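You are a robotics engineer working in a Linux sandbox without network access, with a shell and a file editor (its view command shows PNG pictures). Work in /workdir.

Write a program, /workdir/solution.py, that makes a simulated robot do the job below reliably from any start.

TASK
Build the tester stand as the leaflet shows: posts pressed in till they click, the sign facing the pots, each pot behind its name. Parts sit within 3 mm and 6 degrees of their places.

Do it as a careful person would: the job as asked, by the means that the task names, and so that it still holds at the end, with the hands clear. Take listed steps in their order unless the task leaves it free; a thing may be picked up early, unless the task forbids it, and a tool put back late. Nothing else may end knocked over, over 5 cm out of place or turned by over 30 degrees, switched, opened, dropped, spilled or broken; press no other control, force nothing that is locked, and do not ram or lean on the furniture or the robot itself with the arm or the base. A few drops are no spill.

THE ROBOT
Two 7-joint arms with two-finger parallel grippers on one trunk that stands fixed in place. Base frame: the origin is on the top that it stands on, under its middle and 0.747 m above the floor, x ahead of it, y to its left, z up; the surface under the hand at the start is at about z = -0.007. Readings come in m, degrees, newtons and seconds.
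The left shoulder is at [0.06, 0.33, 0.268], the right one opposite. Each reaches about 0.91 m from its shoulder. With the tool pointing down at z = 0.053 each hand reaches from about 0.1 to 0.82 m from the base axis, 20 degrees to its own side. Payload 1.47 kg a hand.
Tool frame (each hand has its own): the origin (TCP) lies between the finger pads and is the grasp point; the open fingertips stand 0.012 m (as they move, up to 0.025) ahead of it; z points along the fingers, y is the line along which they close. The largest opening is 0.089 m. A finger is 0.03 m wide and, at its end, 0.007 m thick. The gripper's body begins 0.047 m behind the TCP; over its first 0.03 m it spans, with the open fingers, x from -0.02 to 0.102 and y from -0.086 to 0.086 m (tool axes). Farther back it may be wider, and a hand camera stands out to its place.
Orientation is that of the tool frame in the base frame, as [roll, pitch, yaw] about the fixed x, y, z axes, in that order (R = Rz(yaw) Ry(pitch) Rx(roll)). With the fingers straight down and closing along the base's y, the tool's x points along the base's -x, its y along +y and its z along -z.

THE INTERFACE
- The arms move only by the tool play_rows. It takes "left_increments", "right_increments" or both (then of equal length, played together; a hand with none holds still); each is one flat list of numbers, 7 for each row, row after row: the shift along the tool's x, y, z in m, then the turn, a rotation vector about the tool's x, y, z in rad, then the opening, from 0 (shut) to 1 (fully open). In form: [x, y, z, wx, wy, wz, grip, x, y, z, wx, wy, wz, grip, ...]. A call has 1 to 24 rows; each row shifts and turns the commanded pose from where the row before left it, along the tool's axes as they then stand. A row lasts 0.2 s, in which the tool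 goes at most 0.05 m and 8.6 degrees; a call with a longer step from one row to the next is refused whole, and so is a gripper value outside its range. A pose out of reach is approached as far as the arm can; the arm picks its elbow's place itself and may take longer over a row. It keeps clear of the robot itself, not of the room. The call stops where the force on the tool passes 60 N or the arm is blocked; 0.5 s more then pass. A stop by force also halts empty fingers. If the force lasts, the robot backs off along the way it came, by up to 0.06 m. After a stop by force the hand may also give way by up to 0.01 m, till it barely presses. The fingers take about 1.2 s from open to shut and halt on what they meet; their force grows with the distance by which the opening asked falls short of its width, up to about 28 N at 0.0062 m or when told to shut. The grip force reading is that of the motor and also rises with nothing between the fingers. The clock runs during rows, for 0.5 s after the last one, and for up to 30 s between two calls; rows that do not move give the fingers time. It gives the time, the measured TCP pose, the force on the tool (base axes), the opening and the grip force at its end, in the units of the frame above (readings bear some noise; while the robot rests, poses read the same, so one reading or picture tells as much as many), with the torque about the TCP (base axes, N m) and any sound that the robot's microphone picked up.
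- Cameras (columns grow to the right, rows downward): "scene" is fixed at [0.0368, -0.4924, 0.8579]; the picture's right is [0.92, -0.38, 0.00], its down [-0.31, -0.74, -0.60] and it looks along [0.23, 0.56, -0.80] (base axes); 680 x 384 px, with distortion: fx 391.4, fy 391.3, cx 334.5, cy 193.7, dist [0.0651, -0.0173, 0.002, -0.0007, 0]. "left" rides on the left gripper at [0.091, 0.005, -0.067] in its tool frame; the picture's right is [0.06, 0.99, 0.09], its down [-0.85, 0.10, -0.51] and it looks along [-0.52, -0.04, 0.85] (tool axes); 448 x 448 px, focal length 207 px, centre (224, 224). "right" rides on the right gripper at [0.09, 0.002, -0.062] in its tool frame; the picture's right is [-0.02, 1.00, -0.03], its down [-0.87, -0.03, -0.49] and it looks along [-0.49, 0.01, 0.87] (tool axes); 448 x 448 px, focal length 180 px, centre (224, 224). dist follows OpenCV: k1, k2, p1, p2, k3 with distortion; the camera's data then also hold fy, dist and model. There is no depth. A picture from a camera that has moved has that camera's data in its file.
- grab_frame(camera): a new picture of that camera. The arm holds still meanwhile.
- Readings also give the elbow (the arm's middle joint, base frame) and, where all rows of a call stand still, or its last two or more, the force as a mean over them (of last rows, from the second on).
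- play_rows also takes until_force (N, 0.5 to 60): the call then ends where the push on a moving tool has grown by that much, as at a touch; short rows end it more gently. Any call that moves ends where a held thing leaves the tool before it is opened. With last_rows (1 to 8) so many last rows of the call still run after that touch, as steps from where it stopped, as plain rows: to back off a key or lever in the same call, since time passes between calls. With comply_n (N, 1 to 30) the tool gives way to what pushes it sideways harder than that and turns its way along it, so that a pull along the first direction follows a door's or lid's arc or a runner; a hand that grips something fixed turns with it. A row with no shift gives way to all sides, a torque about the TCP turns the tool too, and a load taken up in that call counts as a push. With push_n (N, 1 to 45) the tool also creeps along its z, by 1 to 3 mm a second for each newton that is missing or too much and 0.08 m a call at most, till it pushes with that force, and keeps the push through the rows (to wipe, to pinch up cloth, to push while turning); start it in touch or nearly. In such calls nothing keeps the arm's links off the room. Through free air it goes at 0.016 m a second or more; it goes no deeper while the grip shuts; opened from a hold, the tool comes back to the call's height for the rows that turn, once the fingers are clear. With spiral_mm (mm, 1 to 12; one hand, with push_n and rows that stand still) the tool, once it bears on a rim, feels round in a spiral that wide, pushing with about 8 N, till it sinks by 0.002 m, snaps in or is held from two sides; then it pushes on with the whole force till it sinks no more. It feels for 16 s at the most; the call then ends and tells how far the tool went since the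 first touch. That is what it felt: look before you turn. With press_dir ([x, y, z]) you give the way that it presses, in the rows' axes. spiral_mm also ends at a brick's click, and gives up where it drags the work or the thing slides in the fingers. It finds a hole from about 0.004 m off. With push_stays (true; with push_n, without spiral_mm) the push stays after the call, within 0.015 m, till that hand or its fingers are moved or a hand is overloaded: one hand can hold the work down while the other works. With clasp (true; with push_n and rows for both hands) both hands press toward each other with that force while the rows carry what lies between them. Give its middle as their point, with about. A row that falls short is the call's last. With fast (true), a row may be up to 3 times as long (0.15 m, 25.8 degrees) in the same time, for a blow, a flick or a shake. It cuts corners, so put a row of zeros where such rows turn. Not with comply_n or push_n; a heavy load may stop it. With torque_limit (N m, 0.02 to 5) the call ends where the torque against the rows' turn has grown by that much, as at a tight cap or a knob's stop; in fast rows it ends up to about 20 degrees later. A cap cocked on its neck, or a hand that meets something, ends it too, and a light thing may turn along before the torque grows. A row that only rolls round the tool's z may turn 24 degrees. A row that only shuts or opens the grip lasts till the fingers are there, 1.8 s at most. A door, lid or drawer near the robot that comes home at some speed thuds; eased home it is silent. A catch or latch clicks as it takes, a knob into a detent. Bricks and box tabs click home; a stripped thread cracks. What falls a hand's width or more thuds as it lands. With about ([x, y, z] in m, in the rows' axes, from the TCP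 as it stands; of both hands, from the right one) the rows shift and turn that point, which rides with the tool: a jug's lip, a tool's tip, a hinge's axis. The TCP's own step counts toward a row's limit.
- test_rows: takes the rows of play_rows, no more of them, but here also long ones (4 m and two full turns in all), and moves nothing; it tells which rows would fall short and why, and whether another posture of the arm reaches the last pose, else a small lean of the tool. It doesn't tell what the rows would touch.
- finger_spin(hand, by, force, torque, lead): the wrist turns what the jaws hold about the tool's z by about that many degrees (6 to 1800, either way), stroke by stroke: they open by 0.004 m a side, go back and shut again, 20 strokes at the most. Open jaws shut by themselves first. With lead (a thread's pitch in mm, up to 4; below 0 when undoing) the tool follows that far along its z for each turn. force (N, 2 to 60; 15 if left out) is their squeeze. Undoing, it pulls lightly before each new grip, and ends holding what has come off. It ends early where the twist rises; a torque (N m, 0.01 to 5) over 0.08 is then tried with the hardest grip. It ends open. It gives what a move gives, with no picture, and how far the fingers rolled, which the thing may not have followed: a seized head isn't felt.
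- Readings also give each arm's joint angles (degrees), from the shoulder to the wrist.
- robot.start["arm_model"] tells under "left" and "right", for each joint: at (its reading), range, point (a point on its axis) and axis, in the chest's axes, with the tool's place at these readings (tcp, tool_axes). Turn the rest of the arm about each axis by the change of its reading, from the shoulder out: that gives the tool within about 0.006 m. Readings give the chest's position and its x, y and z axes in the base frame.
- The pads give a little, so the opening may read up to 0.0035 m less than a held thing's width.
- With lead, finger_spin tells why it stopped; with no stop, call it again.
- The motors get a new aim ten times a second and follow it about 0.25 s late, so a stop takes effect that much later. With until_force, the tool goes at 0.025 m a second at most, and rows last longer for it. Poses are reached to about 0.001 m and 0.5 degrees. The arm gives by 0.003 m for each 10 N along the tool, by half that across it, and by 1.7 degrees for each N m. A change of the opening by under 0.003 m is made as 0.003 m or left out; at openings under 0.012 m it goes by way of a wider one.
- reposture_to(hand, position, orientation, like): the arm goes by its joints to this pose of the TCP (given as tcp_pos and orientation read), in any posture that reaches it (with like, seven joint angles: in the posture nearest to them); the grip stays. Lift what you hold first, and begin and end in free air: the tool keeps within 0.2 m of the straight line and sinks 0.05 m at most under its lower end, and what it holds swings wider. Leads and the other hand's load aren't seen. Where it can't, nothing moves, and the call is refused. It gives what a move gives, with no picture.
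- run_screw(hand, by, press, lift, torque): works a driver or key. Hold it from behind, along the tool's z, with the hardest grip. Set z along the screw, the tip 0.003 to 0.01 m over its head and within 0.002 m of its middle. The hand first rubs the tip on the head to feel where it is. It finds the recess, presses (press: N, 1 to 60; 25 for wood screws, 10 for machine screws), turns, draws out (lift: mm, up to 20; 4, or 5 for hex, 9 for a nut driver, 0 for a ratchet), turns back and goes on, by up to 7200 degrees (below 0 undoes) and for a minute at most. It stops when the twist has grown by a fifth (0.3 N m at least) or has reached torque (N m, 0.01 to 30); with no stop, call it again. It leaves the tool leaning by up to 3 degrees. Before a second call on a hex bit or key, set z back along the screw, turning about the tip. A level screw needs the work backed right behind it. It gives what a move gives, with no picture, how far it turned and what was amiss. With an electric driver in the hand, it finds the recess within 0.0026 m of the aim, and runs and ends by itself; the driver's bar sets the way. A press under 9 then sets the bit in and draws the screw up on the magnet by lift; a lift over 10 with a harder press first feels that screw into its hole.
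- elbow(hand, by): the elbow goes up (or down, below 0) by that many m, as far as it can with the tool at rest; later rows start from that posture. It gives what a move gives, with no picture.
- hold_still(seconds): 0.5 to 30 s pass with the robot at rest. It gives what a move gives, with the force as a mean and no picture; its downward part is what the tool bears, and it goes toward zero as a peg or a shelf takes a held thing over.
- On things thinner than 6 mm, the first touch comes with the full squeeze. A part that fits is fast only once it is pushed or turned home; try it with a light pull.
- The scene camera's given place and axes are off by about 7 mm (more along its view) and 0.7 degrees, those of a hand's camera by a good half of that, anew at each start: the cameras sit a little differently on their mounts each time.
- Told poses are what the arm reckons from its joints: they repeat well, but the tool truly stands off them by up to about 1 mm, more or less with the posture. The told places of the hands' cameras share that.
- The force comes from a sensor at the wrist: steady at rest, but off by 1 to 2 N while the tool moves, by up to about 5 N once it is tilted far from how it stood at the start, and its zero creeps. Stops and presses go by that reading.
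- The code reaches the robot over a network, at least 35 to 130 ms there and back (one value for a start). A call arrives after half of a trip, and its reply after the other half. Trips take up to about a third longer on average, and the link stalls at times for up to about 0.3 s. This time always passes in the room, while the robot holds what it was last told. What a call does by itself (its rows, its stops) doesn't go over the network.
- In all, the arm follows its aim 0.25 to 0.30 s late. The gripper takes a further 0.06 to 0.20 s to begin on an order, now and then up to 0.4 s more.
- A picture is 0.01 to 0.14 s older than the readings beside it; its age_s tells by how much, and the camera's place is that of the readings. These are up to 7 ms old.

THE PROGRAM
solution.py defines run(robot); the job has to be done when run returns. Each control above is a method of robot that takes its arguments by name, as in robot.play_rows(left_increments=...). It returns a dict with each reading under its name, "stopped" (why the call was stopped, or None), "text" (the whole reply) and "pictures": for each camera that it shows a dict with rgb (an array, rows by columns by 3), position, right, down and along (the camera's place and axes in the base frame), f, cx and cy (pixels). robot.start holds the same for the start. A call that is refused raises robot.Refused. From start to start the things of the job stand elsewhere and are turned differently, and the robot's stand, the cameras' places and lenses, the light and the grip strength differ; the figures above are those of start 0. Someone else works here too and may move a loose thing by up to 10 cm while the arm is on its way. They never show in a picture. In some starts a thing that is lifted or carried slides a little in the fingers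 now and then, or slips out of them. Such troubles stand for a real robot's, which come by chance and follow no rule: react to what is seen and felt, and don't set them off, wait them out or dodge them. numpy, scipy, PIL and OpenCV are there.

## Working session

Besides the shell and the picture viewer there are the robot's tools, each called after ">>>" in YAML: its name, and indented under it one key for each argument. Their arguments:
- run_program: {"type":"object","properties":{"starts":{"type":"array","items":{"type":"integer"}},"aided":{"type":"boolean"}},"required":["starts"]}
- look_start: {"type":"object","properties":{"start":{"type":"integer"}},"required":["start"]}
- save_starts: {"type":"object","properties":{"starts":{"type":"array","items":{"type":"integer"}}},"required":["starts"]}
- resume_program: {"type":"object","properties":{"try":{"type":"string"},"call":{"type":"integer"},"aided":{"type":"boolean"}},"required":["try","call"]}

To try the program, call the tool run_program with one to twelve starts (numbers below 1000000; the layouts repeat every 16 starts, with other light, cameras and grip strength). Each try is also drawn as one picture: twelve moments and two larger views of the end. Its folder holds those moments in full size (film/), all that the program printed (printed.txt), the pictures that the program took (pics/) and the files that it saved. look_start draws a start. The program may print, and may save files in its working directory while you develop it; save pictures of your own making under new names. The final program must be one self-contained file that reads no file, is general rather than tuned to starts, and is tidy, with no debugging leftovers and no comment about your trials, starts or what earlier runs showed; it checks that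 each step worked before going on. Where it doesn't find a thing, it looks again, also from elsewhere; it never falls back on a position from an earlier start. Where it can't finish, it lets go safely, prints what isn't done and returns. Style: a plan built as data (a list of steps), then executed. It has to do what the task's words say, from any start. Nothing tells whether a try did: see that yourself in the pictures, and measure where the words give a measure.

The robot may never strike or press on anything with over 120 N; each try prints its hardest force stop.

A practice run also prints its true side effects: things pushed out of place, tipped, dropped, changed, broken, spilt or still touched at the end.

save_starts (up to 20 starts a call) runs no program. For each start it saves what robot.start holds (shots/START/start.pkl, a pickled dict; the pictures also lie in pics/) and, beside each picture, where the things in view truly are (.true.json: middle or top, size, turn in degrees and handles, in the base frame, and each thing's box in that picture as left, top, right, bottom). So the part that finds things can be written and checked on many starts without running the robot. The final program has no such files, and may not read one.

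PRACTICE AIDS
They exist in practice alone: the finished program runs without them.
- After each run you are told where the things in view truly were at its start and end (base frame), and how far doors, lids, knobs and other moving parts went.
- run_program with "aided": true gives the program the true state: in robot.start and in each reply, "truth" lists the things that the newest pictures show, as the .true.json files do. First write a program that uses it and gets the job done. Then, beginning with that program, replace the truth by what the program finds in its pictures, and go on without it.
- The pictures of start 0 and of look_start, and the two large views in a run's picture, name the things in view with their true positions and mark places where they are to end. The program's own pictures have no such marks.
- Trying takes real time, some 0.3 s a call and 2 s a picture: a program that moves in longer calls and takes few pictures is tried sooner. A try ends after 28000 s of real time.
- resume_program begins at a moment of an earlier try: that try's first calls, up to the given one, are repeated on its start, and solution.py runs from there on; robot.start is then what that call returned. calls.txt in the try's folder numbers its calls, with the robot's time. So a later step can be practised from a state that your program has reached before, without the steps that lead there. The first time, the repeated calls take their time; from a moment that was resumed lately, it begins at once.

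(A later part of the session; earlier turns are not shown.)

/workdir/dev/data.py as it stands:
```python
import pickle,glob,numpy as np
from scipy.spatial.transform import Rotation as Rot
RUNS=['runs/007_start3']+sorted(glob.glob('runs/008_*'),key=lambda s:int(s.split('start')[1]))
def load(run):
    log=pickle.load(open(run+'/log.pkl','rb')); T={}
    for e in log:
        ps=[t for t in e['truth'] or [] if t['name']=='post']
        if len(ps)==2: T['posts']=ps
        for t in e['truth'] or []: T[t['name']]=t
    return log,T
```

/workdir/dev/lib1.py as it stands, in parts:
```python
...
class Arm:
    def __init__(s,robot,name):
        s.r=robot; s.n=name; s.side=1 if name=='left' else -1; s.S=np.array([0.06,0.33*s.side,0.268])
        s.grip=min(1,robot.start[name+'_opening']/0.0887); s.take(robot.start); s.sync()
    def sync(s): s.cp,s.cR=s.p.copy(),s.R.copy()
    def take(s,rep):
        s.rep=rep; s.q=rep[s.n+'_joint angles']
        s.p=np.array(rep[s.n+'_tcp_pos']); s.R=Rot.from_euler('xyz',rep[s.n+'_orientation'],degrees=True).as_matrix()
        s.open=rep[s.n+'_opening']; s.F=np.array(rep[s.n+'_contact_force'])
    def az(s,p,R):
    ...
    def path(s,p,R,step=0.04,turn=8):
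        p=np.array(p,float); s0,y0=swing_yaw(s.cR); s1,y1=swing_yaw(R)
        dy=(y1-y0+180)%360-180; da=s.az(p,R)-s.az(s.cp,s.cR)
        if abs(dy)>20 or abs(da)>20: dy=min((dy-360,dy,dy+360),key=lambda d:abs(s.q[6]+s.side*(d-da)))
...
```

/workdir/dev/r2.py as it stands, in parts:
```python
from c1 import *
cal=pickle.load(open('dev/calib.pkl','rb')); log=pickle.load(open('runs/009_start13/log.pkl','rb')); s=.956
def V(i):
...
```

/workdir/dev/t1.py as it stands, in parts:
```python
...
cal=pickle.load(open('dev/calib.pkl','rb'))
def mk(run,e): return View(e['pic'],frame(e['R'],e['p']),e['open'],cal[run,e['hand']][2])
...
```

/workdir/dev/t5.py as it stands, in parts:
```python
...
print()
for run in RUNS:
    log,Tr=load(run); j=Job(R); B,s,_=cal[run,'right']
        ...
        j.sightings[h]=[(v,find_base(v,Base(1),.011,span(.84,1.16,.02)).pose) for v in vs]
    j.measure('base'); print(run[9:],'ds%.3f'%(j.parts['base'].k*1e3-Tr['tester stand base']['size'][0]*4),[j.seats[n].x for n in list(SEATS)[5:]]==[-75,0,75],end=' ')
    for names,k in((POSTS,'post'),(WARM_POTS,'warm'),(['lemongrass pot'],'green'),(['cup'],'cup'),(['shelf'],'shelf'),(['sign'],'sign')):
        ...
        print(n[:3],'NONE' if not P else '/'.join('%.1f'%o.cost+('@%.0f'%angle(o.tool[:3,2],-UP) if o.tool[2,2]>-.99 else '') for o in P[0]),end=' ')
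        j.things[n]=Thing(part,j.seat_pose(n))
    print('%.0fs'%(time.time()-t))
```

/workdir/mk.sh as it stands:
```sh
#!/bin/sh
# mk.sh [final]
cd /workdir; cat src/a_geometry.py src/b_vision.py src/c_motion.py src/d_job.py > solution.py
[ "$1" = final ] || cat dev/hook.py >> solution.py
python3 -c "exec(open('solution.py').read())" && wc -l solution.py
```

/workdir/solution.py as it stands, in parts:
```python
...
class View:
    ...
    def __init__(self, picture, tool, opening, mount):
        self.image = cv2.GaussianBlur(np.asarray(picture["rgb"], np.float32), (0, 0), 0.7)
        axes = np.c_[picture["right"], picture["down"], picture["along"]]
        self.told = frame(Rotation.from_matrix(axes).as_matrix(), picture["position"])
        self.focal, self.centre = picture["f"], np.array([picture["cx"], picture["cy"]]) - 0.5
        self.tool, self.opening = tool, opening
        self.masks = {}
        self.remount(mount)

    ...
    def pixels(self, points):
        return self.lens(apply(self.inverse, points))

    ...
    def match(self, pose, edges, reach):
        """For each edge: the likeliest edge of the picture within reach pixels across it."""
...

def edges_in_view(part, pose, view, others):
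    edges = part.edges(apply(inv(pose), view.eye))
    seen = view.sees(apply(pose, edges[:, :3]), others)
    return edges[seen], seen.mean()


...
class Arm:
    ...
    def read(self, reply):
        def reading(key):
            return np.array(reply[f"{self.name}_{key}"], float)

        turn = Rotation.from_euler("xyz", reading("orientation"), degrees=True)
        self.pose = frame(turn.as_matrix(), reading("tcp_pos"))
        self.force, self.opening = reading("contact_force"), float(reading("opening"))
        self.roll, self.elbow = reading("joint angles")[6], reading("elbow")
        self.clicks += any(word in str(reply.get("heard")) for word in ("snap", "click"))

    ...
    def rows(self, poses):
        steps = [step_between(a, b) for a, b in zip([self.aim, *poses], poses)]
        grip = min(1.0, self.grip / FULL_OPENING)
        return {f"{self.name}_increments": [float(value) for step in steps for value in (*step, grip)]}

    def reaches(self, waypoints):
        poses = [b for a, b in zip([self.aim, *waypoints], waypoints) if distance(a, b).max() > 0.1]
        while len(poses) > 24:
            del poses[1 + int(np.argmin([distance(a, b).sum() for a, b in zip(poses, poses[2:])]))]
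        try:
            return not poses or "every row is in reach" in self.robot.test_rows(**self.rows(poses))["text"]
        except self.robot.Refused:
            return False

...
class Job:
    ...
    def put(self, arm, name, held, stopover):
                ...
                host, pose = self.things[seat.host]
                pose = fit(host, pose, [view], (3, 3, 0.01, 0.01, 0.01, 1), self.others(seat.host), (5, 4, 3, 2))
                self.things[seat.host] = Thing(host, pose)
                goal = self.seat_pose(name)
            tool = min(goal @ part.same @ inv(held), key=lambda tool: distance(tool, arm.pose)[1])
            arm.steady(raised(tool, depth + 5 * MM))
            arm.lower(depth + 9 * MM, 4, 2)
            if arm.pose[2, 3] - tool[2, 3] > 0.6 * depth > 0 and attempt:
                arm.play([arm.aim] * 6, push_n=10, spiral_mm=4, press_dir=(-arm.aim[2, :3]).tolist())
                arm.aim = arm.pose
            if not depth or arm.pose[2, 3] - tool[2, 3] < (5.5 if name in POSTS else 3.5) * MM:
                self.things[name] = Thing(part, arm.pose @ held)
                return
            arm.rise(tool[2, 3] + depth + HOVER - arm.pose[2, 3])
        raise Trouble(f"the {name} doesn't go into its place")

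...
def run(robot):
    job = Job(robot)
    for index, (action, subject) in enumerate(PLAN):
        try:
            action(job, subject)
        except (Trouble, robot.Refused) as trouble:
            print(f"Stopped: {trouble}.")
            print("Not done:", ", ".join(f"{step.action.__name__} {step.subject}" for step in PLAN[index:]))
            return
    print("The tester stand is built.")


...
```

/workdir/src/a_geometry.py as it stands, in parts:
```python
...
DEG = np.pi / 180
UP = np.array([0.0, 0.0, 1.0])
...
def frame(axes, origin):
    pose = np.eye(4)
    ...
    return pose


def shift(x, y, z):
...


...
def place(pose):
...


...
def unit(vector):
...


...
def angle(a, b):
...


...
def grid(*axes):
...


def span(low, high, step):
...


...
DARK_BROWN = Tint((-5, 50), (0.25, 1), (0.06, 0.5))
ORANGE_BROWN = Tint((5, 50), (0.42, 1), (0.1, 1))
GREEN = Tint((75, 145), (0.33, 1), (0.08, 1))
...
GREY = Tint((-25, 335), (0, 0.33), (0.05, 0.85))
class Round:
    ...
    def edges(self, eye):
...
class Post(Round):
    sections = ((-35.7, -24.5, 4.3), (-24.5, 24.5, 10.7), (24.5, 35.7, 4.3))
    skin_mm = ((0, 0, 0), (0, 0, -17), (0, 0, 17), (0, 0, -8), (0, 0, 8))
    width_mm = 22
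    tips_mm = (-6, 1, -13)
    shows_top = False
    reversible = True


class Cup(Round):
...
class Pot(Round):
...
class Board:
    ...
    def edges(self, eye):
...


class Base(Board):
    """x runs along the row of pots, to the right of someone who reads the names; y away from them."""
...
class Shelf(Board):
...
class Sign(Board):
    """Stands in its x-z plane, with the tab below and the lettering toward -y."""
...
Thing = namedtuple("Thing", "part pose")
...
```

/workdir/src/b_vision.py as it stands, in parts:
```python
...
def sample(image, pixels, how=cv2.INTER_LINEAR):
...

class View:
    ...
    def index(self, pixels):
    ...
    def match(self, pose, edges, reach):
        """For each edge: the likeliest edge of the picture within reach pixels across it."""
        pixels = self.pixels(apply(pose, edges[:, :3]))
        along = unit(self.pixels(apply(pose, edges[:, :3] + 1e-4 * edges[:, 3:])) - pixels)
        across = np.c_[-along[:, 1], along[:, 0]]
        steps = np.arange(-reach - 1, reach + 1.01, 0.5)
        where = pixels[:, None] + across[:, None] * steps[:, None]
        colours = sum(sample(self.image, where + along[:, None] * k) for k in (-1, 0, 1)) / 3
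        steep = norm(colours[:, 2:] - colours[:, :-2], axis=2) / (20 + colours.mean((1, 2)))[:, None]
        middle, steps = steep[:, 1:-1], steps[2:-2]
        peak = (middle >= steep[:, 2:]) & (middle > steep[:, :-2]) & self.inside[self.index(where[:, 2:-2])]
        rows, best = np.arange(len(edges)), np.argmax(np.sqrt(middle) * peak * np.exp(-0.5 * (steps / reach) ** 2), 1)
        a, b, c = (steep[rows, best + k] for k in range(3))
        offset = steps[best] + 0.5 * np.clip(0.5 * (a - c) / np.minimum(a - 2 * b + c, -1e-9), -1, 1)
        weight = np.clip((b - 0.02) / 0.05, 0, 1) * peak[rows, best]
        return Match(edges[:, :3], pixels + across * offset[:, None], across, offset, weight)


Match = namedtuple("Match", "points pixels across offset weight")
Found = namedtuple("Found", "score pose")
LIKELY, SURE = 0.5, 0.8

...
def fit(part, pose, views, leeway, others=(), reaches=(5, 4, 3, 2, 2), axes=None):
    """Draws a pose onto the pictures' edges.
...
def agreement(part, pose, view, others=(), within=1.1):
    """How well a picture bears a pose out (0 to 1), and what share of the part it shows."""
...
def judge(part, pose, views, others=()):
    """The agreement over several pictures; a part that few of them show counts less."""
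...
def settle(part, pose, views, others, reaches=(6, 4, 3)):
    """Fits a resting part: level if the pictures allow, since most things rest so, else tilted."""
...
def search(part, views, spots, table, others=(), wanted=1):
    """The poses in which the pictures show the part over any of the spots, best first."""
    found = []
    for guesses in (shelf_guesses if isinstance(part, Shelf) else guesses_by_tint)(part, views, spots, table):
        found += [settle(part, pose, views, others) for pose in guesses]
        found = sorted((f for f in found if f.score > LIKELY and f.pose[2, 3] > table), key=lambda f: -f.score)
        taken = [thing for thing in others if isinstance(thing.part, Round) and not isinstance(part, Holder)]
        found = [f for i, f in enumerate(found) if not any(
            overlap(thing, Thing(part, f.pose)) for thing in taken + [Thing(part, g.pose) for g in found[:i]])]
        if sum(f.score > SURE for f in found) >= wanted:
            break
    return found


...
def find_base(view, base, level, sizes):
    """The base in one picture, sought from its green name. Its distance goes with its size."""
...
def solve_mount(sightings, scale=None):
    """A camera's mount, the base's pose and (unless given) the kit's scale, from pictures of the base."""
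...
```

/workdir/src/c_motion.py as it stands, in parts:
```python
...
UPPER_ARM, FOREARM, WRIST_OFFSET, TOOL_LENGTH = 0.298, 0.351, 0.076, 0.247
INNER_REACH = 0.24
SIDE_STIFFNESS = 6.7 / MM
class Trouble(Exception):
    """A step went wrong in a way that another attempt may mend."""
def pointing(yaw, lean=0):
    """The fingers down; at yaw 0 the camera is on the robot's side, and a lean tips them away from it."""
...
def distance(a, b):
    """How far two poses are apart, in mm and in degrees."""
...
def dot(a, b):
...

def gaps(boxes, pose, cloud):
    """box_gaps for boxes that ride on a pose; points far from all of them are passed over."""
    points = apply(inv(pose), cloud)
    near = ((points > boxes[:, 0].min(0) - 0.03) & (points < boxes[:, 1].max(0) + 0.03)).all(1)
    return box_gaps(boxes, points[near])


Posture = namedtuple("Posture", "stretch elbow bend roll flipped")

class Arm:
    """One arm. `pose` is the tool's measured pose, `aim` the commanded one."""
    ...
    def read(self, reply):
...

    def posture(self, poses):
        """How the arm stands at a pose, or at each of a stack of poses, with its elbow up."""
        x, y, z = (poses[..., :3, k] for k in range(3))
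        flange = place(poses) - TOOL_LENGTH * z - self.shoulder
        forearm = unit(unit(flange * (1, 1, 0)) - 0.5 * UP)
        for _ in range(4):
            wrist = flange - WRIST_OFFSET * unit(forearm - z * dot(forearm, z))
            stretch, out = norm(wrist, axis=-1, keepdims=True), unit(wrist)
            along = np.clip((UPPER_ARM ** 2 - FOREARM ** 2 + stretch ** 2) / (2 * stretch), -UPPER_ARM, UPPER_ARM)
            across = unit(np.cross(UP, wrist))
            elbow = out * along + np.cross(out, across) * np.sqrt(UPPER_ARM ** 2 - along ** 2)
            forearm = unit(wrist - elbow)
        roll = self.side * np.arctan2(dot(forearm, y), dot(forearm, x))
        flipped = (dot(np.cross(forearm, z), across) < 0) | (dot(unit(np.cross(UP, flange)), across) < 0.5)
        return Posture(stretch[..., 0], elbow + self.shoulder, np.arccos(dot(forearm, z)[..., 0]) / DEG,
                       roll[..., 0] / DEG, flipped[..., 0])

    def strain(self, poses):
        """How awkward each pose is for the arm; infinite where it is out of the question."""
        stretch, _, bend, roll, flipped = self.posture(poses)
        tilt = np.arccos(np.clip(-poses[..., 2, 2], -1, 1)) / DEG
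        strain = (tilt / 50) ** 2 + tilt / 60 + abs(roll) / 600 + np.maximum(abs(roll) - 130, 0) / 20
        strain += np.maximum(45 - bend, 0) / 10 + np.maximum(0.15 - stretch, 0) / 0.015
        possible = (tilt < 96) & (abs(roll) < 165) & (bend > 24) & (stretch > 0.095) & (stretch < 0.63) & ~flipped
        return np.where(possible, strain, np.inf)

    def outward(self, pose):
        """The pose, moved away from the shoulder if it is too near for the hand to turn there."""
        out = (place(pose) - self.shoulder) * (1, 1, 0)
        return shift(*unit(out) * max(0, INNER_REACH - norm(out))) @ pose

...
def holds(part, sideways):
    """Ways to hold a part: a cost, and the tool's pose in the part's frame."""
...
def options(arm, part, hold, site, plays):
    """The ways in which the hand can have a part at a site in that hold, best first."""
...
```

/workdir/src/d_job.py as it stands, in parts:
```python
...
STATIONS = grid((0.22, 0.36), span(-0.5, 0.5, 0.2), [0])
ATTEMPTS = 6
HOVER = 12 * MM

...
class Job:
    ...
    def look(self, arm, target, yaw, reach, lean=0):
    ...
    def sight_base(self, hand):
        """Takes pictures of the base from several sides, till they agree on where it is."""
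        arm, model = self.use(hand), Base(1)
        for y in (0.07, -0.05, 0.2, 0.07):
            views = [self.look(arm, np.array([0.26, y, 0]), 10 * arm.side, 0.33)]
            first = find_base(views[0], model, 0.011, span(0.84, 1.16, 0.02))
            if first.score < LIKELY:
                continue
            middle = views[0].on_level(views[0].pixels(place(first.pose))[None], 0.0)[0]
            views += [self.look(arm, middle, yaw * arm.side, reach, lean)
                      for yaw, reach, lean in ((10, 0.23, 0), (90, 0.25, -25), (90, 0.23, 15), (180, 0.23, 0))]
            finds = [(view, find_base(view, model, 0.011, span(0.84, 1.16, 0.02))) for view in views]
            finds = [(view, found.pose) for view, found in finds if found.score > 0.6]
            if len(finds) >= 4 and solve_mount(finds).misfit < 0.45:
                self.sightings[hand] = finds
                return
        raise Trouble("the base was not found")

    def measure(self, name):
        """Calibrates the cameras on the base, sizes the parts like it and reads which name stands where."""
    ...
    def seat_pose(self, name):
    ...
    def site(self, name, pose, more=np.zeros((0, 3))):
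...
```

View /workdir/v/a.png

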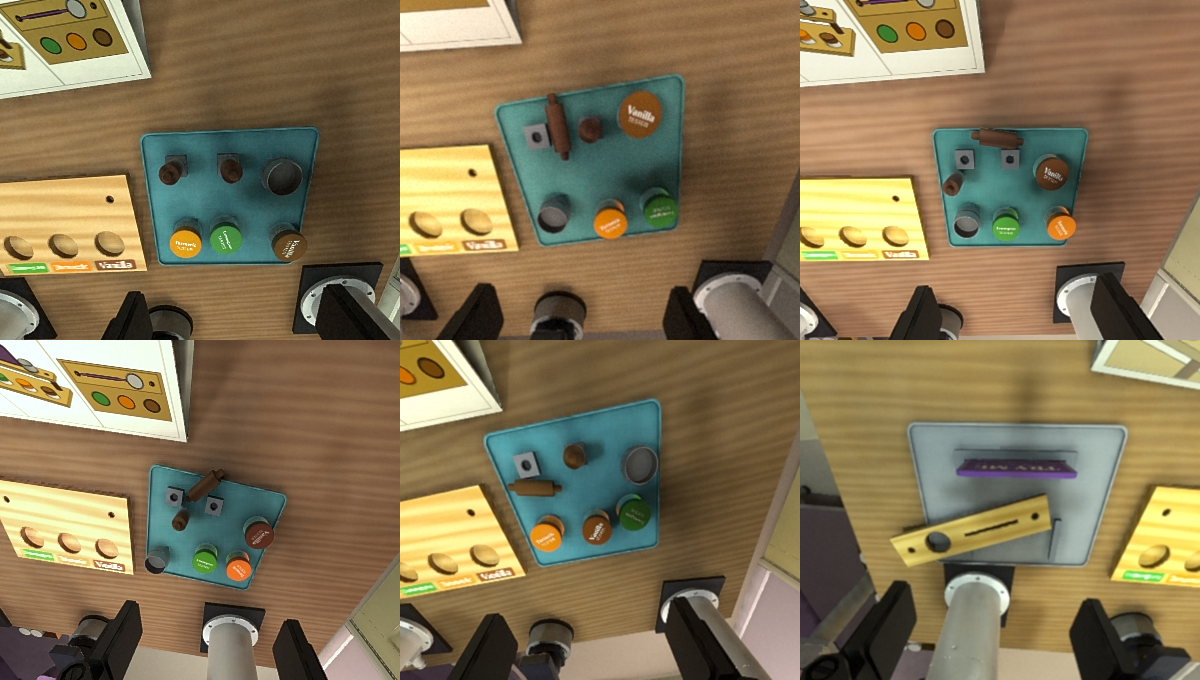

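```bash
cd /workdir && export OPENBLAS_NUM_THREADS=1 && python3 - <<'EOF'
s=open('dev/t5.py').read()
s=s.replace("for run in RUNS:","for run in ['runs/008_start%d'%k for k in(1,12,4,10)]:")
s=s.replace("    j.measure(","    print([(solve_mount(x)[2:],[round(judge(Base(1),p,[v]).score,2) for v,p in x]) for x in j.sightings.values()])\n    j.measure(")
s=s.replace("        j.things[n]=Thing(part,j.seat","""        if not P:
            A=j.arms['right']; print(); print(place(pose)*1e3,place(j.seat_pose(n))*1e3)
            for p in poses:
              for c,h in holds(part,abs(p[2,2])<.6):
                if c==0: print('%.0f'%(np.arctan2(h[0,2],-h[2,2])/DEG),*['%.1f/%s'%(A.strain(q@part.same@h)[::1 if abs(q[2,2])>.6 else 18].min(),[round(float(o.cost),1) for o in options(A,part,h,j.site(n,q),(.0035,))[:1]]) for q in (p,j.seat_pose(n))],end='; ')
        j.things[n]=Thing(part,j.seat""")
exec(s)
EOF
```

```text
[((np.float64(1.0056543864149416), np.float64(0.18668481290494318)), [1.0, 1.0, 1.0, 0.99, 0.99]), ((np.float64(1.0336554422451056), np.float64(0.2719793287152805)), [0.8, 1.0, 1.0, 0.99, 1.0])]
start1 ds0.016 True lef 0.1/0.2 rig 0.8@20/4.3@70 she 1.4@9/0.8@16 sig 0.1/0.1 cup 0.2@9/0.9 lem 0.2/0.3 tur 0.4/0.4 van 0.4@16/0.7@16 12s
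[((np.float64(0.9313120522417102), np.float64(0.09905639254298564)), [0.98, 1.0, 0.99, 1.0, 1.0]), ((np.float64(0.9616520533725323), np.float64(0.2666670929403382)), [0.84, 1.0, 0.99, 0.99, 0.97])]
start12 ds0.014 True lef 0.2/0.2 rig 0.6@20/4.7@70 she 0.6@16/0.4@16 sig 0.2/0.1 cup 0.2@9/0.5 lem 0.5@16/0.5@16 tur 0.4@16/1.3@16 van 0.6@23/1.2@24 10s
[((np.float64(1.066125187976376), np.float64(0.1306265875980371)), [0.99, 1.0, 1.0, 0.99, 1.0]), ((np.float64(1.0660167694823015), np.float64(0.0922845762169238)), [1.0, 1.0, 1.0, 0.99, 1.0])]
start4 ds-0.002 True lef 0.3/0.0 rig 0.2/0.0 she 0.7/0.4 sig 0.1/0.1 cup 0.4/0.9 lem 0.2/0.5 tur 0.3/0.3 van NONE 
[220.4 -70.1  20.2] [213.2  61.9  19.5]
0 inf/[] 0.2/[0.7]; -8 inf/[] 0.3/[1.3]; 8 inf/[] 0.2/[0.8]; -16 inf/[] 0.6/[1.0]; 16 inf/[] 0.4/[0.6]; -24 inf/[] 0.8/[1.0]; 24 inf/[] 0.6/[0.7]; 8s
[((np.float64(1.0560756449710638), np.float64(0.16623399294406999)), [1.0, 1.0, 1.0, 0.98, 0.99]), ((np.float64(1.0551359283799928), np.float64(0.09929823839425882)), [0.99, 1.0, 1.0, 0.99, 0.99])]
start10 ds-0.000 True lef 0.2/0.0 rig NONE 
[349.6 -18.4   6.9] [291.3 102.1  36. ]
-35 2.2/[] 1.3/[1.3]; 35 3.8/[] 1.1/[1.1]; -42 1.8/[] 1.6/[1.6]; 42 3.4/[] 1.4/[3.1]; -50 1.3/[] 2.0/[2.0]; 50 3.0/[4.7] 1.9/[]; -60 0.9/[] 3.1/[3.1]; 60 2.5/[2.5] 2.5/[]; -70 0.5/[] 3.8/[4.2]; 70 2.0/[2.0] 3.2/[]; -80 0.3/[] 4.4/[]; 80 1.5/[1.5] 3.9/[]; -90 0.5/[1.1] 5.0/[]; 90 1.4/[1.4] 4.8/[]; -35 inf/[] 1.3/[1.3]; 35 inf/[] 1.1/[1.1]; -42 inf/[] 1.6/[1.6]; 42 inf/[] 1.4/[3.1]; -50 inf/[] 2.0/[2.0]; 50 inf/[] 1.9/[]; -60 inf/[] 3.1/[3.1]; 60 inf/[] 2.5/[]; -70 inf/[] 3.8/[4.2]; 70 inf/[] 3.2/[]; -80 2.1/[3.3] 4.4/[]; 80 2.0/[2.0] 3.9/[]; -90 1.5/[1.5] 5.0/[]; 90 0.6/[0.6] 4.8/[]; she 0.9@13/0.5@16 sig 0.1/0.1 cup 0.4@16/0.7@16 lem 0.4/1.6 tur 0.2/0.3 van 0.2/0.6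 11s
```

```bash
cd /workdir && export OPENBLAS_NUM_THREADS=1 && python3 - <<'EOF'
p='src/a_geometry.py'; s=open(p).read()
s=s.replace("tips_mm = (-6, 1, -13)","tips_mm = (-6, 1, -13, 8, 13, 16)")
open(p,'w').write(s)
p='src/b_vision.py'; s=open(p).read()
s=s.replace("LIKELY, SURE = 0.5, 0.8","LIKELY, CREDIBLE, SURE = 0.55, 0.7, 0.8")
s=s.replace('''    for guesses in (shelf_guesses if isinstance(part, Shelf) else guesses_by_tint)(part, views, spots, table):
        found += [settle(part, pose, views, others) for pose in guesses]
        found = sorted((f for f in found if f.score > LIKELY and f.pose[2, 3] > table), key=lambda f: -f.score)
''','''    for guesses in (shelf_guesses if isinstance(part, Shelf) else guesses_by_tint)(part, views, spots, table):
        found += [settle(part, pose, views, others) for pose in guesses]
        found = sorted((f for f in found if f.score > LIKELY and f.pose[2, 3] > table),
                       key=lambda f: 0.1 * (f.pose[2, 2] < -0.5) - f.score)
''')
s+='''
def refit_sightings(sightings):
    """Each picture's own pose of the base, begun from where the clearest pictures agree on it."""
    mount, stand, scale, _ = solve_mount([(view, found.pose) for view, found in sightings if found.score > 0.9])
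    for view, _ in sightings:
        seen = inv(view.told @ mount) @ stand
        found = judge(Base(1), fit(Base(1), view.told @ frame(seen, place(seen) / scale), [view],
                                   (20, 20, 20, 2, 2, 2), reaches=(3, 2, 2)), [view])
        if found.score > SURE:
            yield view, found.pose

'''
open(p,'w').write(s)
p='src/d_job.py'; s=open(p).read()
a=s.index("            views += [self.look(arm, middle, yaw"); b=s.index('        raise Trouble("the base was not found")')
s=s[:a]+'''            views += [self.look(arm, middle + (0, aside, 0), yaw * arm.side, reach, lean)
                      for aside, yaw, reach, lean in BASE_VIEWS]
            finds = [(view, find_base(view, model, 0.011, span(0.84, 1.16, 0.02))) for view in views]
            if sum(found.score > 0.9 for _, found in finds) >= 4:
                self.sightings[hand] = list(refit_sightings(finds))
                if len(self.sightings[hand]) >= 5 and solve_mount(self.sightings[hand]).misfit < 0.45:
                    return
'''+s[b:]
s=s.replace("ATTEMPTS = 6\n","""# The pictures of the base: how far aside from its middle, the hand's yaw, the distance and the lean.
BASE_VIEWS = ((0.05, 10, 0.22, 0), (-0.05, 10, 0.22, 0), (0, 90, 0.25, -25), (0, 90, 0.21, 15),
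              (0, 180, 0.31, 0), (0, 180, 0.2, 0))
ATTEMPTS = 6
""")
open(p,'w').write(s)
EOF
./mk.sh
```

```text
1521 solution.py
```

>>> run_program:
  starts: [13]
  aided: true

```text
start 13: the program ran to its end; ended at 126 s after 66 calls; force stops 0; side effects: none; picture: runs/010_start13/film.png
truly, at the start (base frame, m): top shelf middle [0.27, 0.278, 0.015], turned -96.0 degrees; sign middle [0.375, 0.266, 0.037], turned -96.0 degrees; spatula cup middle [0.231, -0.22, 0.02], turned 61.0 degrees; lemongrass tester middle [0.235, -0.335, 0.017], turned -137.0 degrees; turmeric tester middle [0.215, -0.285, 0.017], turned 152.0 degrees; vanilla tester middle [0.304, -0.366, 0.017], turned 29.0 degrees; post middle [0.325, -0.224, 0.037], turned 151.0 degrees; post middle [0.318, -0.285, 0.037], turned -96.0 degrees; tester stand leaflet middle [0.523, -0.022, 0.131], turned -97.0 degrees; ribbon reel middle [0.526, -0.454, 0.007], turned -115.0 degrees; card pack middle [0.598, -0.327, 0.01], turned -99.0 degrees; twine spool middle [0.613, -0.568, 0.037], turned -95.0 degrees; tester pot tray middle [0.261, -0.279, 0.004], turned -96.0 degrees; tester stand base middle [0.266, -0.01, 0.002], turned -96.0 degrees
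truly, at the end (base frame, m): top shelf middle [0.27, 0.278, 0.015], turned -96.0 degrees; sign middle [0.375, 0.266, 0.037], turned -96.0 degrees; spatula cup middle [0.231, -0.22, 0.02], turned 61.0 degrees; turmeric tester middle [0.215, -0.285, 0.017], turned 152.0 degrees; vanilla tester middle [0.304, -0.366, 0.017], turned 29.0 degrees; post middle [0.325, -0.224, 0.037], turned 151.0 degrees; post middle [0.318, -0.285, 0.037], turned -96.0 degrees; tester board tray middle [0.318, 0.273, 0.003], turned -96.0 degrees; tester stand base middle [0.266, -0.01, 0.002], turned -96.0 degrees
34|51 calibrated base [265.8 -10.5 2.3] yaw -96.5 tilt 0.0 s 0.9528 ERR [-0.2 -0.5 0.3] tyaw -96.0 ttilt 0
40|63 survey left missing []
47|81 survey right missing []
54|94   LOST vanilla pot v22
54|94   LOST left post v22
Stopped: the right arm stopped: it fell short.
Not done: mount left post, press left post, mount right post, press right post, mount shelf, mount sign, mount cup, mount lemongrass pot, mount turmeric pot, mount vanilla pot, park right, park left
66|126 end, cpu 25 views 28
```

```bash
cd /workdir && export OPENBLAS_NUM_THREADS=1 && cat > dev/rp.py <<'EOF'
# from rp import *; G=replay(run[,code]) -> namespace after the replay (G['_VIEWS'], G['_S']['job'])
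import pickle,cv2,numpy as np,io,contextlib,glob,os
np.set_printoptions(precision=1,suppress=True,linewidth=220)
class End(BaseException): pass
class Fake:
    class Refused(Exception): pass
    def __init__(s,run,upto=1e9):
        s.start,s.log=pickle.load(open(run+'/log.pkl','rb')); s.i=0; s.replay=True; s.upto=upto
    def __getattr__(s,k):
        def call(**kw):
            if s.i>=min(len(s.log),s.upto) or s.log[s.i][0]!=k: raise End((s.i,k))
            rep=s.log[s.i][2]; s.i+=1
            if isinstance(rep,str): raise s.Refused(rep)
            if rep.get('pictures'): rep={**rep,'pictures':{c:{**p,'rgb':cv2.imdecode(p['rgb'],1)} for c,p in rep['pictures'].items()}}
            return rep
        return call
def R(n): return n if '/' in n else glob.glob('runs/'+n.replace('_','_start'))[0]
def code(extra=''):
    G={'__name__':'sol'}; exec(''.join(open('src/'+f).read() for f in sorted(os.listdir('src')) if f.endswith('.py'))+extra,G); return G
def replay(run,upto=1e9,new=False,quiet=True):
    run=R(run); G={'__name__':'sol'}; exec(open('solution.py' if new else run+'/solution.py').read(),G)
    with contextlib.redirect_stdout(io.StringIO()) if quiet else contextlib.nullcontext():
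        try: G['run'](Fake(run,upto))
        except End as e: print('replay ended',e)
    return G
def draw(G,v,things,sc=1.,crop=None,size=200,plain=False):
    im=cv2.resize((255*(v.image[...,::-1]/255)**.75).astype(np.uint8),None,fx=sc,fy=sc,interpolation=cv2.INTER_CUBIC)
    things=[t for t in (things.values() if isinstance(things,dict) else things) if hasattr(t[0],'edges')]
    for t in [] if plain else things:
        part,T=t; E,_=G['edges_in_view'](part,T,v,[o for o in things if o is not t])
        if len(E)<3: continue
        m=v.match(T,E,2)
        for p,a,b in zip(v.pixels(G['apply'](T,E[:,:3])),m.weight,m.offset):
            cv2.circle(im,tuple(int(round(q)) for q in (p+.5)*sc-.5),1 if sc>1.3 else 0,(0,255,0) if a>.5 and abs(b)<1.1 else (0,0,255),-1)
    if crop is not None:
        c=np.clip((v.pixels(np.array(crop))*sc).astype(int),size,im.shape[0]-size); im=im[c[1]-size:c[1]+size,c[0]-size:c[0]+size]
    return np.ascontiguousarray(im)
def sheet(ims,cols=3,out='v/a.png'):
    ims=list(ims); ims+=[0*ims[0]]*(-len(ims)%cols); cv2.imwrite(out,np.vstack([np.hstack(ims[i:i+cols]) for i in range(0,len(ims),cols)]))
def calls(run,a,b):
    st,log=pickle.load(open(R(run)+'/log.pkl','rb'))
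    for i,(k,kw,rep) in list(enumerate([l for l in log if not isinstance(l[2],str)],1))[a-1:b]:
        h=kw.get('hand') or kw.get('camera') or [x for x in kw if 'incr' in x][0].split('_')[0]
        if h+'_tcp_pos' not in rep: print(i,k,h,rep['text'][:150] if k=='test_rows' else ''); continue
        print(i,k[:4],h[0],len(kw.get(h+'_increments',[]))//7,{a:b for a,b in kw.items() if 'incr' not in a and a not in('position','orientation','like','press_dir')} or '','t',rep['t'],np.array(rep[h+'_tcp_pos'])*1e3,np.array(rep[h+'_orientation']),'F',rep[h+'_contact_force'],'o %.1f'%(rep[h+'_opening']*1e3),'q',np.round(rep[h+'_joint angles']).astype(int),(rep['stopped'] or '')[:60])
EOF
python3 - <<'EOF'
import sys; sys.path.insert(0,'dev')
from rp import *
G=replay('010_13'); V=G['_VIEWS']; sheet([draw(G,V[i][0],V[20][1]) for i in (17,18,19,20,21,22)]); calls('010_13',60,66)
EOF
```

```text
60 elbo r 0 {'hand': 'right', 'by': 0.03596241865226102} t 111.1 [280.6 304.  202.4] [-179.8   -0.2  -43.5] F [-0.2, -0.4, -0.2] o 88.7 q [-101  -46  165   56   11   80  110] 
61 grab_frame right 
62 play r 9  t 121.0 [222.2 305.  202.3] [-179.8   -0.2   11. ] F [0.0, -0.4, -0.2] o 88.7 q [-86 -43 149  65  21  77  55] 
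63 grab_frame right 
64 play r 13  t 124.4 [215.3 300.7 202.5] [179.9  -0.1 101.1] F [-0.1, -0.3, 0.2] o 88.7 q [-86 -41 151  67  19  76 -34] 
65 grab_frame right 
66 play r 13  t 126.4 [217.2 298.4 202.2] [179.9  -0.1 139.5] F [0.0, -0.4, -0.3] o 88.7 q [-86 -41 151  68  19  76 -73] 
```

View /workdir/v/a.png

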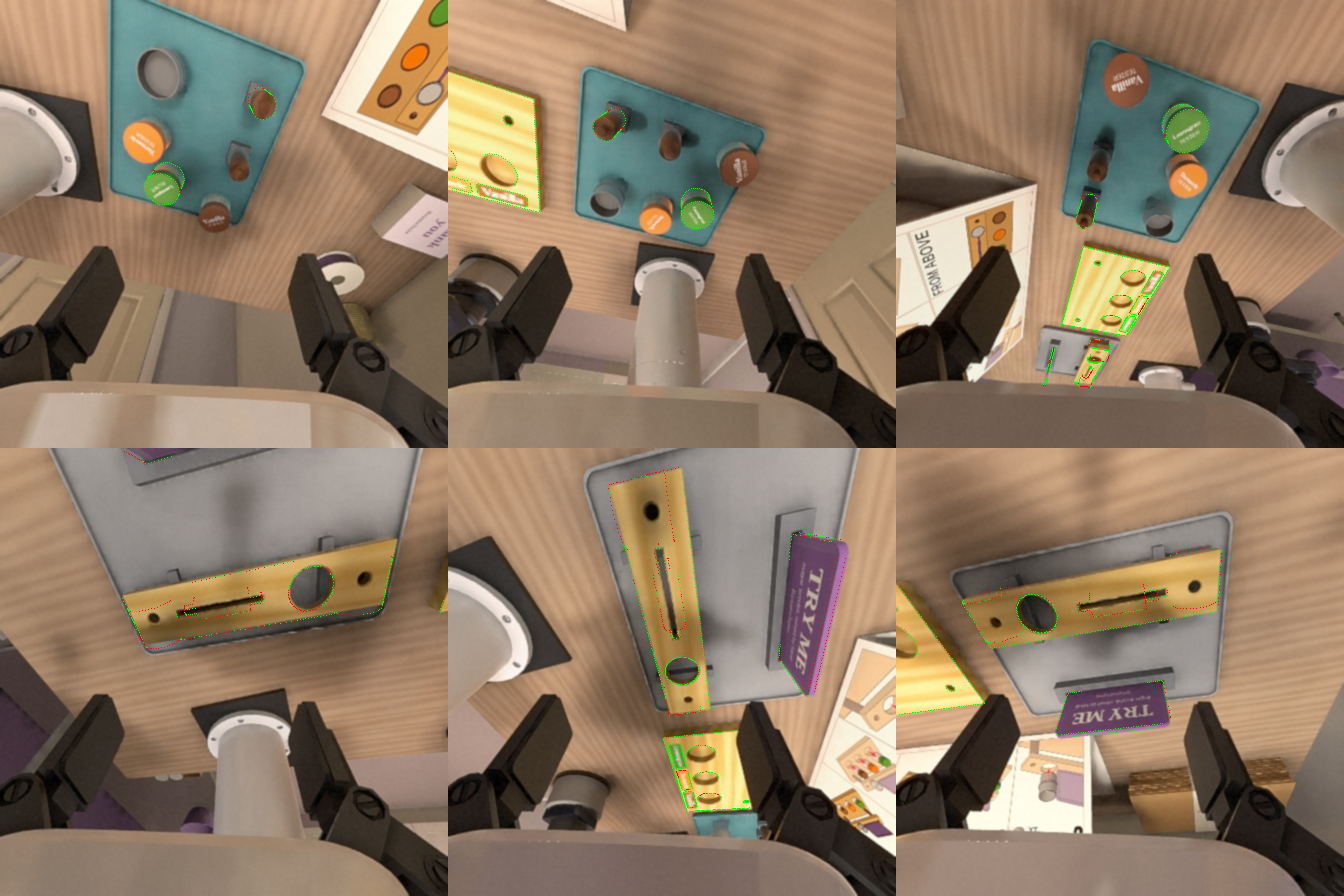

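```bash
cd /workdir && export OPENBLAS_NUM_THREADS=1 && python3 - <<'EOF'
p='src/b_vision.py'; s=open(p).read()
s=s.replace('''        colours = sum(sample(self.image, where + along[:, None] * k) for k in (-1, 0, 1)) / 3
        steep = norm(colours[:, 2:] - colours[:, :-2], axis=2) / (20 + colours.mean((1, 2)))[:, None]
''','''        strips = [sample(self.image, where + along[:, None] * k) for k in (-1, 0, 1)]
        colours = sum(strips) / 3
        light = 20 + colours.mean((1, 2))[:, None]
        steep = norm(colours[:, 2:] - colours[:, :-2], axis=2) / light
        askew = norm(strips[2] - strips[0], axis=2)[:, 2:-2] / (2 * light)
''')
s=s.replace('''        weight = np.clip((b - 0.02) / 0.05, 0, 1) * peak[rows, best]
        return Match(edges[:, :3], pixels + across * offset[:, None], across, offset, weight)''','''        square = np.clip(2 - askew[rows, best] / (0.3 * b + 1e-9), 0, 1)
        weight = np.clip((b - 0.02) / 0.05, 0, 1) * peak[rows, best] * square
        return Match(edges[:, :3], pixels + across * offset[:, None], across, offset, weight)''')
s=s.replace("LIKELY, CREDIBLE, SURE = 0.55, 0.7, 0.8","LIKELY, CREDIBLE, SURE = 0.45, 0.6, 0.75")
open(p,'w').write(s)
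EOF
cat > dev/t6.py <<'EOF'
from t1 import *
import collections
from multiprocessing import Pool
LIKELY=.3
def one(run):
    out=[]
    log,Tr=load(run); B,s,_=cal[run,'right']; table=B[2,3]-.018*s
    for hand,tags in (('right',('tray','posts')),('left',('tray','shelf')),('left',('base',))):
      views=[mk(run,e) for e in log if e['hand']==hand and e['tag'] in tags][:3]
      for name,part,tr in (('green',Pot(s,GREEN),[Tr['lemongrass tester']]),('warm',Pot(s,ORANGE_BROWN),[Tr['turmeric tester'],Tr['vanilla tester']]),('cup',Cup(s,GREY),[Tr['spatula cup']]),('post',Post(s,DARK_BROWN),Tr['posts']),('shelf',Shelf(s),[Tr['top shelf']]),('sign',Sign(s),[Tr['sign']])):
        spots=grid(span(.07,.5,.003),B[1,3]+(0 if 'base' in tags else -.28 if hand=='right' else .28)+span(-.2,.2,.003))
        for f in search(part,views,spots,table,(),wanted=9):
            d=min(norm(place(f.pose)-x['centre']) for x in tr); near=min([(norm(place(f.pose)-x['centre']),x['name']) for x in [t for k,t in Tr.items() if k!='posts']+Tr['posts']])
            out.append((name,d<.007,round(f.score,2),run[-2:],near[1][-9:],round(near[0]*1e3),round(angle(f.pose[:3,2],UP)),round(min(a for a,b in [agreement(part,f.pose,v) for v in views]+[(1,1)] if b>.4),2)))
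    return out
O=sum(Pool(2).map(one,RUNS),[])
for name in('green','warm','cup','post','shelf','sign'):
    print(name,'TRUE',sorted((o[2],o[6]) for o in O if o[0]==name and o[1] and o[6]<150)[:8],'n',sum(o[0]==name and o[1] and o[6]<150 for o in O))
    print('   FALSE',*sorted((o[2:] for o in O if o[0]==name and not o[1]),reverse=True)[:7])
EOF
time python3 dev/t6.py; python3 - <<'EOF' | cut -c1-200 | grep -v grab | awk '{print $1,$2,$3,$4,$(NF-6),$(NF-5),$(NF-4),$(NF-3),$(NF-2),$(NF-1),$NF}' | paste - - 
import sys; sys.path.insert(0,'dev')
from rp import *
calls('010_13',1,60)
EOF
```

```text
green TRUE [(0.71, 0), (0.75, 1), (0.76, 0), (0.8, 0), (0.8, 6), (0.81, 0), (0.81, 0), (0.81, 0)] n 13
   FALSE
warm TRUE [(0.7, 0), (0.73, 0), (0.76, 0), (0.76, 0), (0.76, 0), (0.77, 0), (0.77, 0), (0.78, 0)] n 27
   FALSE (0.6, 't0', 'tand base', 28, 172, 0.26) (0.59, 't3', 'tand base', 29, 171, 0.28) (0.57, 't9', 'tand base', 27, 174, 0.14) (0.57, '13', 'top shelf', 93, 90, 0.43) (0.56, 't1', 'top shelf', 63, 90, 0.46) (0.56, '13', 'tand base', 100, 90, 0.54) (0.56, '12', 'post', 140, 90, 0.53)
cup TRUE [(0.68, 0), (0.72, 0), (0.76, 0), (0.77, 0), (0.79, 0), (0.79, 0), (0.79, 1), (0.8, 0)] n 15
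   FALSE (0.62, '13', 'top shelf', 52, 0, 0.51) (0.61, 't2', 'top shelf', 58, 12, 0.39) (0.59, '10', 'oard tray', 32, 0, 0.52) (0.55, 't0', 'oard tray', 45, 0, 0.5) (0.54, '15', 'top shelf', 58, 0, 0.51) (0.52, '11', 'top shelf', 53, 0, 0.51) (0.48, 't9', 'oard tray', 43, 0, 0.44)
post TRUE [(0.56, 90), (0.61, 90), (0.71, 90), (0.74, 90), (0.75, 0), (0.75, 90), (0.77, 0), (0.78, 1)] n 28
   FALSE (0.57, 't5', 'sign', 171, 90, 0.5) (0.56, 't9', 'oard tray', 144, 90, 0.44) (0.56, 't2', 'top shelf', 88, 90, 0.54) (0.55, 't4', 'd leaflet', 177, 90, 0.49) (0.54, 't4', 'top shelf', 94, 90, 0.5) (0.53, 't4', 'top shelf', 121, 90, 0.44) (0.53, 't2', 'top shelf', 72, 90, 0.49)
shelf TRUE [(0.96, 0), (0.97, 6), (0.98, 0), (0.98, 6), (0.99, 0), (0.99, 0), (0.99, 0), (0.99, 5)] n 13
   FALSE
sign TRUE [(0.82, 0), (0.82, 0), (0.83, 0), (0.84, 1), (0.86, 0), (0.86, 1), (0.89, 0), (0.89, 2)] n 13
   FALSE (0.65, 't4', 'sign', 16, 0, 0.62) (0.64, 't9', 'sign', 15, 3, 0.3) (0.58, 't5', 'sign', 20, 2, 0.36) (0.58, 't5', 'sign', 15, 0, 0.48) (0.56, 't0', 'sign', 14, 2, 0.53) (0.53, 't7', 'sign', 65, 6, 0.52) (0.52, 't7', 'sign', 30, 106, 0.22)
1 play l 5 24 -6 23 113 2 73 -134]	2 repo l 0 16 -42 -1 142 -1 80 -114]
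3 play r 4 62 -59 -45 135 -37 94 -149]	4 repo r 0 16 -42 -1 142 -1 80 -114]
5 play l 13 [-26 -49 -19 150 -15 77 -76]	6 play r 10 38 -8 26 121 4 66 -108]
8 play r 4 35 -3 23 134 1 48 -113]	10 play r 4 33 -19 16 150 7 48 -126]
12 play r 13 29 -38 12 167 42 42 -80]	14 play r 6 14 3 49 129 -10 63 -22]
16 play r 13 4 -23 46 132 18 66 40]	18 play r 4 5 -17 55 146 19 46 45]
20 play r 14 [-12 -52 -29 149 -23 80 -67]	21 play l 19 38 -31 14 140 7 70 -123]
23 play l 4 36 -14 15 145 5 48 -122]	25 play l 4 38 2 21 128 -1 50 -110]
27 play l 13 34 -34 9 166 40 38 -78]	29 play l 6 23 6 41 125 -11 65 -20]
31 play l 13 14 -18 40 130 13 65 47]	33 play l 4 16 -12 46 144 13 46 52]
35 play l 11 -6 -50 19 158 15 71 76]	37 play l 13 15 -48 -1 159 -1 69 0]
39 play l 13 37 -50 -20 158 -16 71 -76]	41 play l 9 -2 -58 -35 148 -30 85 -59]
42 play r 9 23 -49 -11 159 -9 70 -81]	44 play r 13 1 -48 8 159 7 69 -5]
46 play r 13 [-22 -52 26 158 22 73 69]	48 play r 17 [-81 -57 130 61 41 79 75]
49 elbo r 0 [-99 -47 166 63 10 71 87]	51 play r 13 [-88 -43 150 75 22 68 -11]
53 play r 13 -93 -47 150 67 23 71 -103]	55 play r 5 [-89 -47 144 60 25 80 -76]
57 play r 13 [-86 -53 131 54 37 85 10]	59 play r 13 [-83 -58 119 54 47 89 96]
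60 elbo r 0 [-101 -46 165 56 11 80 110]	
real	4m48.130s
user	8m34.312s
sys	0m25.582s
```

```bash
cd /workdir && export OPENBLAS_NUM_THREADS=1
python3 - <<'EOF'
p='src/c_motion.py'; s=open(p).read()
s=s.replace("INNER_REACH = 0.24","UPPER_KINK, FOREARM_KINK = 10.2, 12.7\nINNER_REACH = 0.24")
s=s.replace('Posture = namedtuple("Posture", "stretch elbow bend roll flipped")','Posture = namedtuple("Posture", "slew lift swivel elbow twist bend roll")')
a=s.index("    def posture("); b=s.index("    def outward(")
s=s[:a]+'''    def posture(self, poses):
        """The joint angles at a pose, or at each of a stack of poses, with the elbow straight up."""
        x, y, z = (poses[..., :3, k] for k in range(3))
        flange = place(poses) - TOOL_LENGTH * z - self.shoulder
        forearm = unit(unit(flange * (1, 1, 0)) - UP)
        for _ in range(8):
            wrist = flange - WRIST_OFFSET * unit(forearm - z * dot(forearm, z))
            out, stretch = unit(wrist * (1, 1, 0)), norm(wrist, axis=-1, keepdims=True)
            lift = np.arccos(wrist[..., 2:] / stretch) - corner(UPPER_ARM, stretch, FOREARM) - UPPER_KINK * DEG
            elbow = np.pi - corner(UPPER_ARM, FOREARM, stretch) + (UPPER_KINK + FOREARM_KINK) * DEG
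            forearm = unit(forearm + 3 * (out * np.sin(lift + elbow) + UP * np.cos(lift + elbow)))
        across = np.cross(UP, out)
        twist = np.arctan2(dot(z, across), dot(z, np.cross(across, forearm)))
        angles = (-self.side * np.arctan2(out[..., 1:2], out[..., :1]), lift, 0 * lift, elbow, -self.side * twist,
                  np.arccos(dot(forearm, z)), self.side * np.arctan2(dot(forearm, y), dot(forearm, x)))
        return Posture(*(a[..., 0] / DEG for a in angles))

    def strain(self, poses):
        """How awkward each pose is for the arm; infinite where it is out of the question."""
        slew, _, _, elbow, twist, bend, roll = self.posture(poses)
        tilt = np.arccos(np.clip(-poses[..., 2, 2], -1, 1)) / DEG
        strain = (tilt / 50) ** 2 + tilt / 40 + abs(roll) / 600 + np.maximum(abs(roll) - 140, 0) / 20
        strain += np.maximum(30 - bend, 0) / 10 + np.maximum(elbow - 176, 0) / 3
        possible = (tilt < 96) & (abs(slew) < 110) & (45 < elbow) & (elbow < 188) & (abs(twist) < 135)
        return np.where(possible & (bend > 12) & (abs(roll) < 168), strain, np.inf)

'''+s[b:]
s=s.replace('''def gaps(''','''def corner(a, b, opposite):
    """The angle between the sides a and b of a triangle."""
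    return np.arccos(np.clip((a * a + b * b - opposite * opposite) / (2 * a * b), -1, 1))


def gaps(''')
open(p,'w').write(s)
EOF
python3 - <<'EOF'
import sys; sys.path.insert(0,'dev')
from rp import *
G=code(); globals().update({k:v for k,v in G.items() if k[0]!='_'})
class Rb: start=pickle.load(open('shots/0/start.pkl','rb'))
rng=np.random.default_rng(0)
for h in('left','right'):
    A=Arm(Rb,h); m=Rb.start['arm_model'][h]
    def fk(q):
        T=np.eye(4)
        for a,p,q0,qq in zip(m['axis'],m['point'],m['at'],q): T=T@shift(*p)@twist([0,0,0,*np.array(a)*(qq-q0)*DEG])@shift(*-np.array(p))
        return shift(0,0,.268)@T@frame(np.array(m['tool_axes']).T,m['tcp'])
    for i in range(7):
        P=frame(pointing(rng.uniform(0,360),rng.uniform(-60,60)),[rng.uniform(.2,.4),A.side*rng.uniform(0,.4),rng.uniform(0,.2)])
        q=np.array(A.posture(P)); print(h,q,distance(fk(q),P),distance(fk(q*[1,1,1,1,-1,1,1]),P),A.strain(P))
EOF
```

```text
left [ 78.5  -4.1  -0.  133.2 -22.9  70.2 139.3] [0.3 0. ] [161.1  45.8] 1.2281204281360925
left [ 20.1 -41.2  -0.  162.5   3.4  46.2 166.6] [0.2 0. ] [14.9  6.9] 1.991948039135281
left [ 53.1  52.1   0.   62.5 -13.7 123.6 165.5] [0.5 0. ] [117.5  27.4] 4.469311289127889
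left [ 62.1   7.2   0.  139.3 -37.5  67.4 -29.2] [0.4 0. ] [242.3  75. ] 1.897859505540244
left [   5.2   10.     0.   126.8   10.9   87.2 -169.5] [0.2 0. ] [91.6 21.8] inf
left [ 22.4  29.4   0.  104.  -17.2 104.1 -14.4] [0.3 0. ] [153.2  34.5] 2.9396814744618696
left [ 30.2 -64.   -0.  182.3 -14.7  64.4 104.7] [0.4 0. ] [96.3 29.3] 2.6630426264074165
right [ -7.3 -11.5  -0.  159.2  -2.9  31.4  63.5] [0.2 0. ] [6.2 5.7] 0.1494366766391025
right [ 29.8 -18.4  -0.  172.8 -19.7   4.5  27.6] [24.2  4.1] [60.3 43.6] inf
right [  32.3   -1.8   -0.   132.3   34.4   65.3 -127.3] [0.2 0. ] [218.   68.9] 1.4595028954555969
right [  35.9    8.2    0.   140.6   60.4   33.5 -119.8] [0.3 0. ] [126.7 120.8] 1.3728342562829772
right [ 38.9  13.    0.  142.2  -3.1  30.7 167.5] [0.2 0. ] [6.3 6.1] 1.8198405467225023
right [ 67.7 -36.5  -0.  183.  -46.4  52.8 137.3] [0.2 0. ] [218.4  92.9] 4.004260246176623
right [  25.8    6.5    0.   153.2  115.7   22.6 -148.1] [0.3 0. ] [ 44.9 128.6] 2.8079826579623592
```

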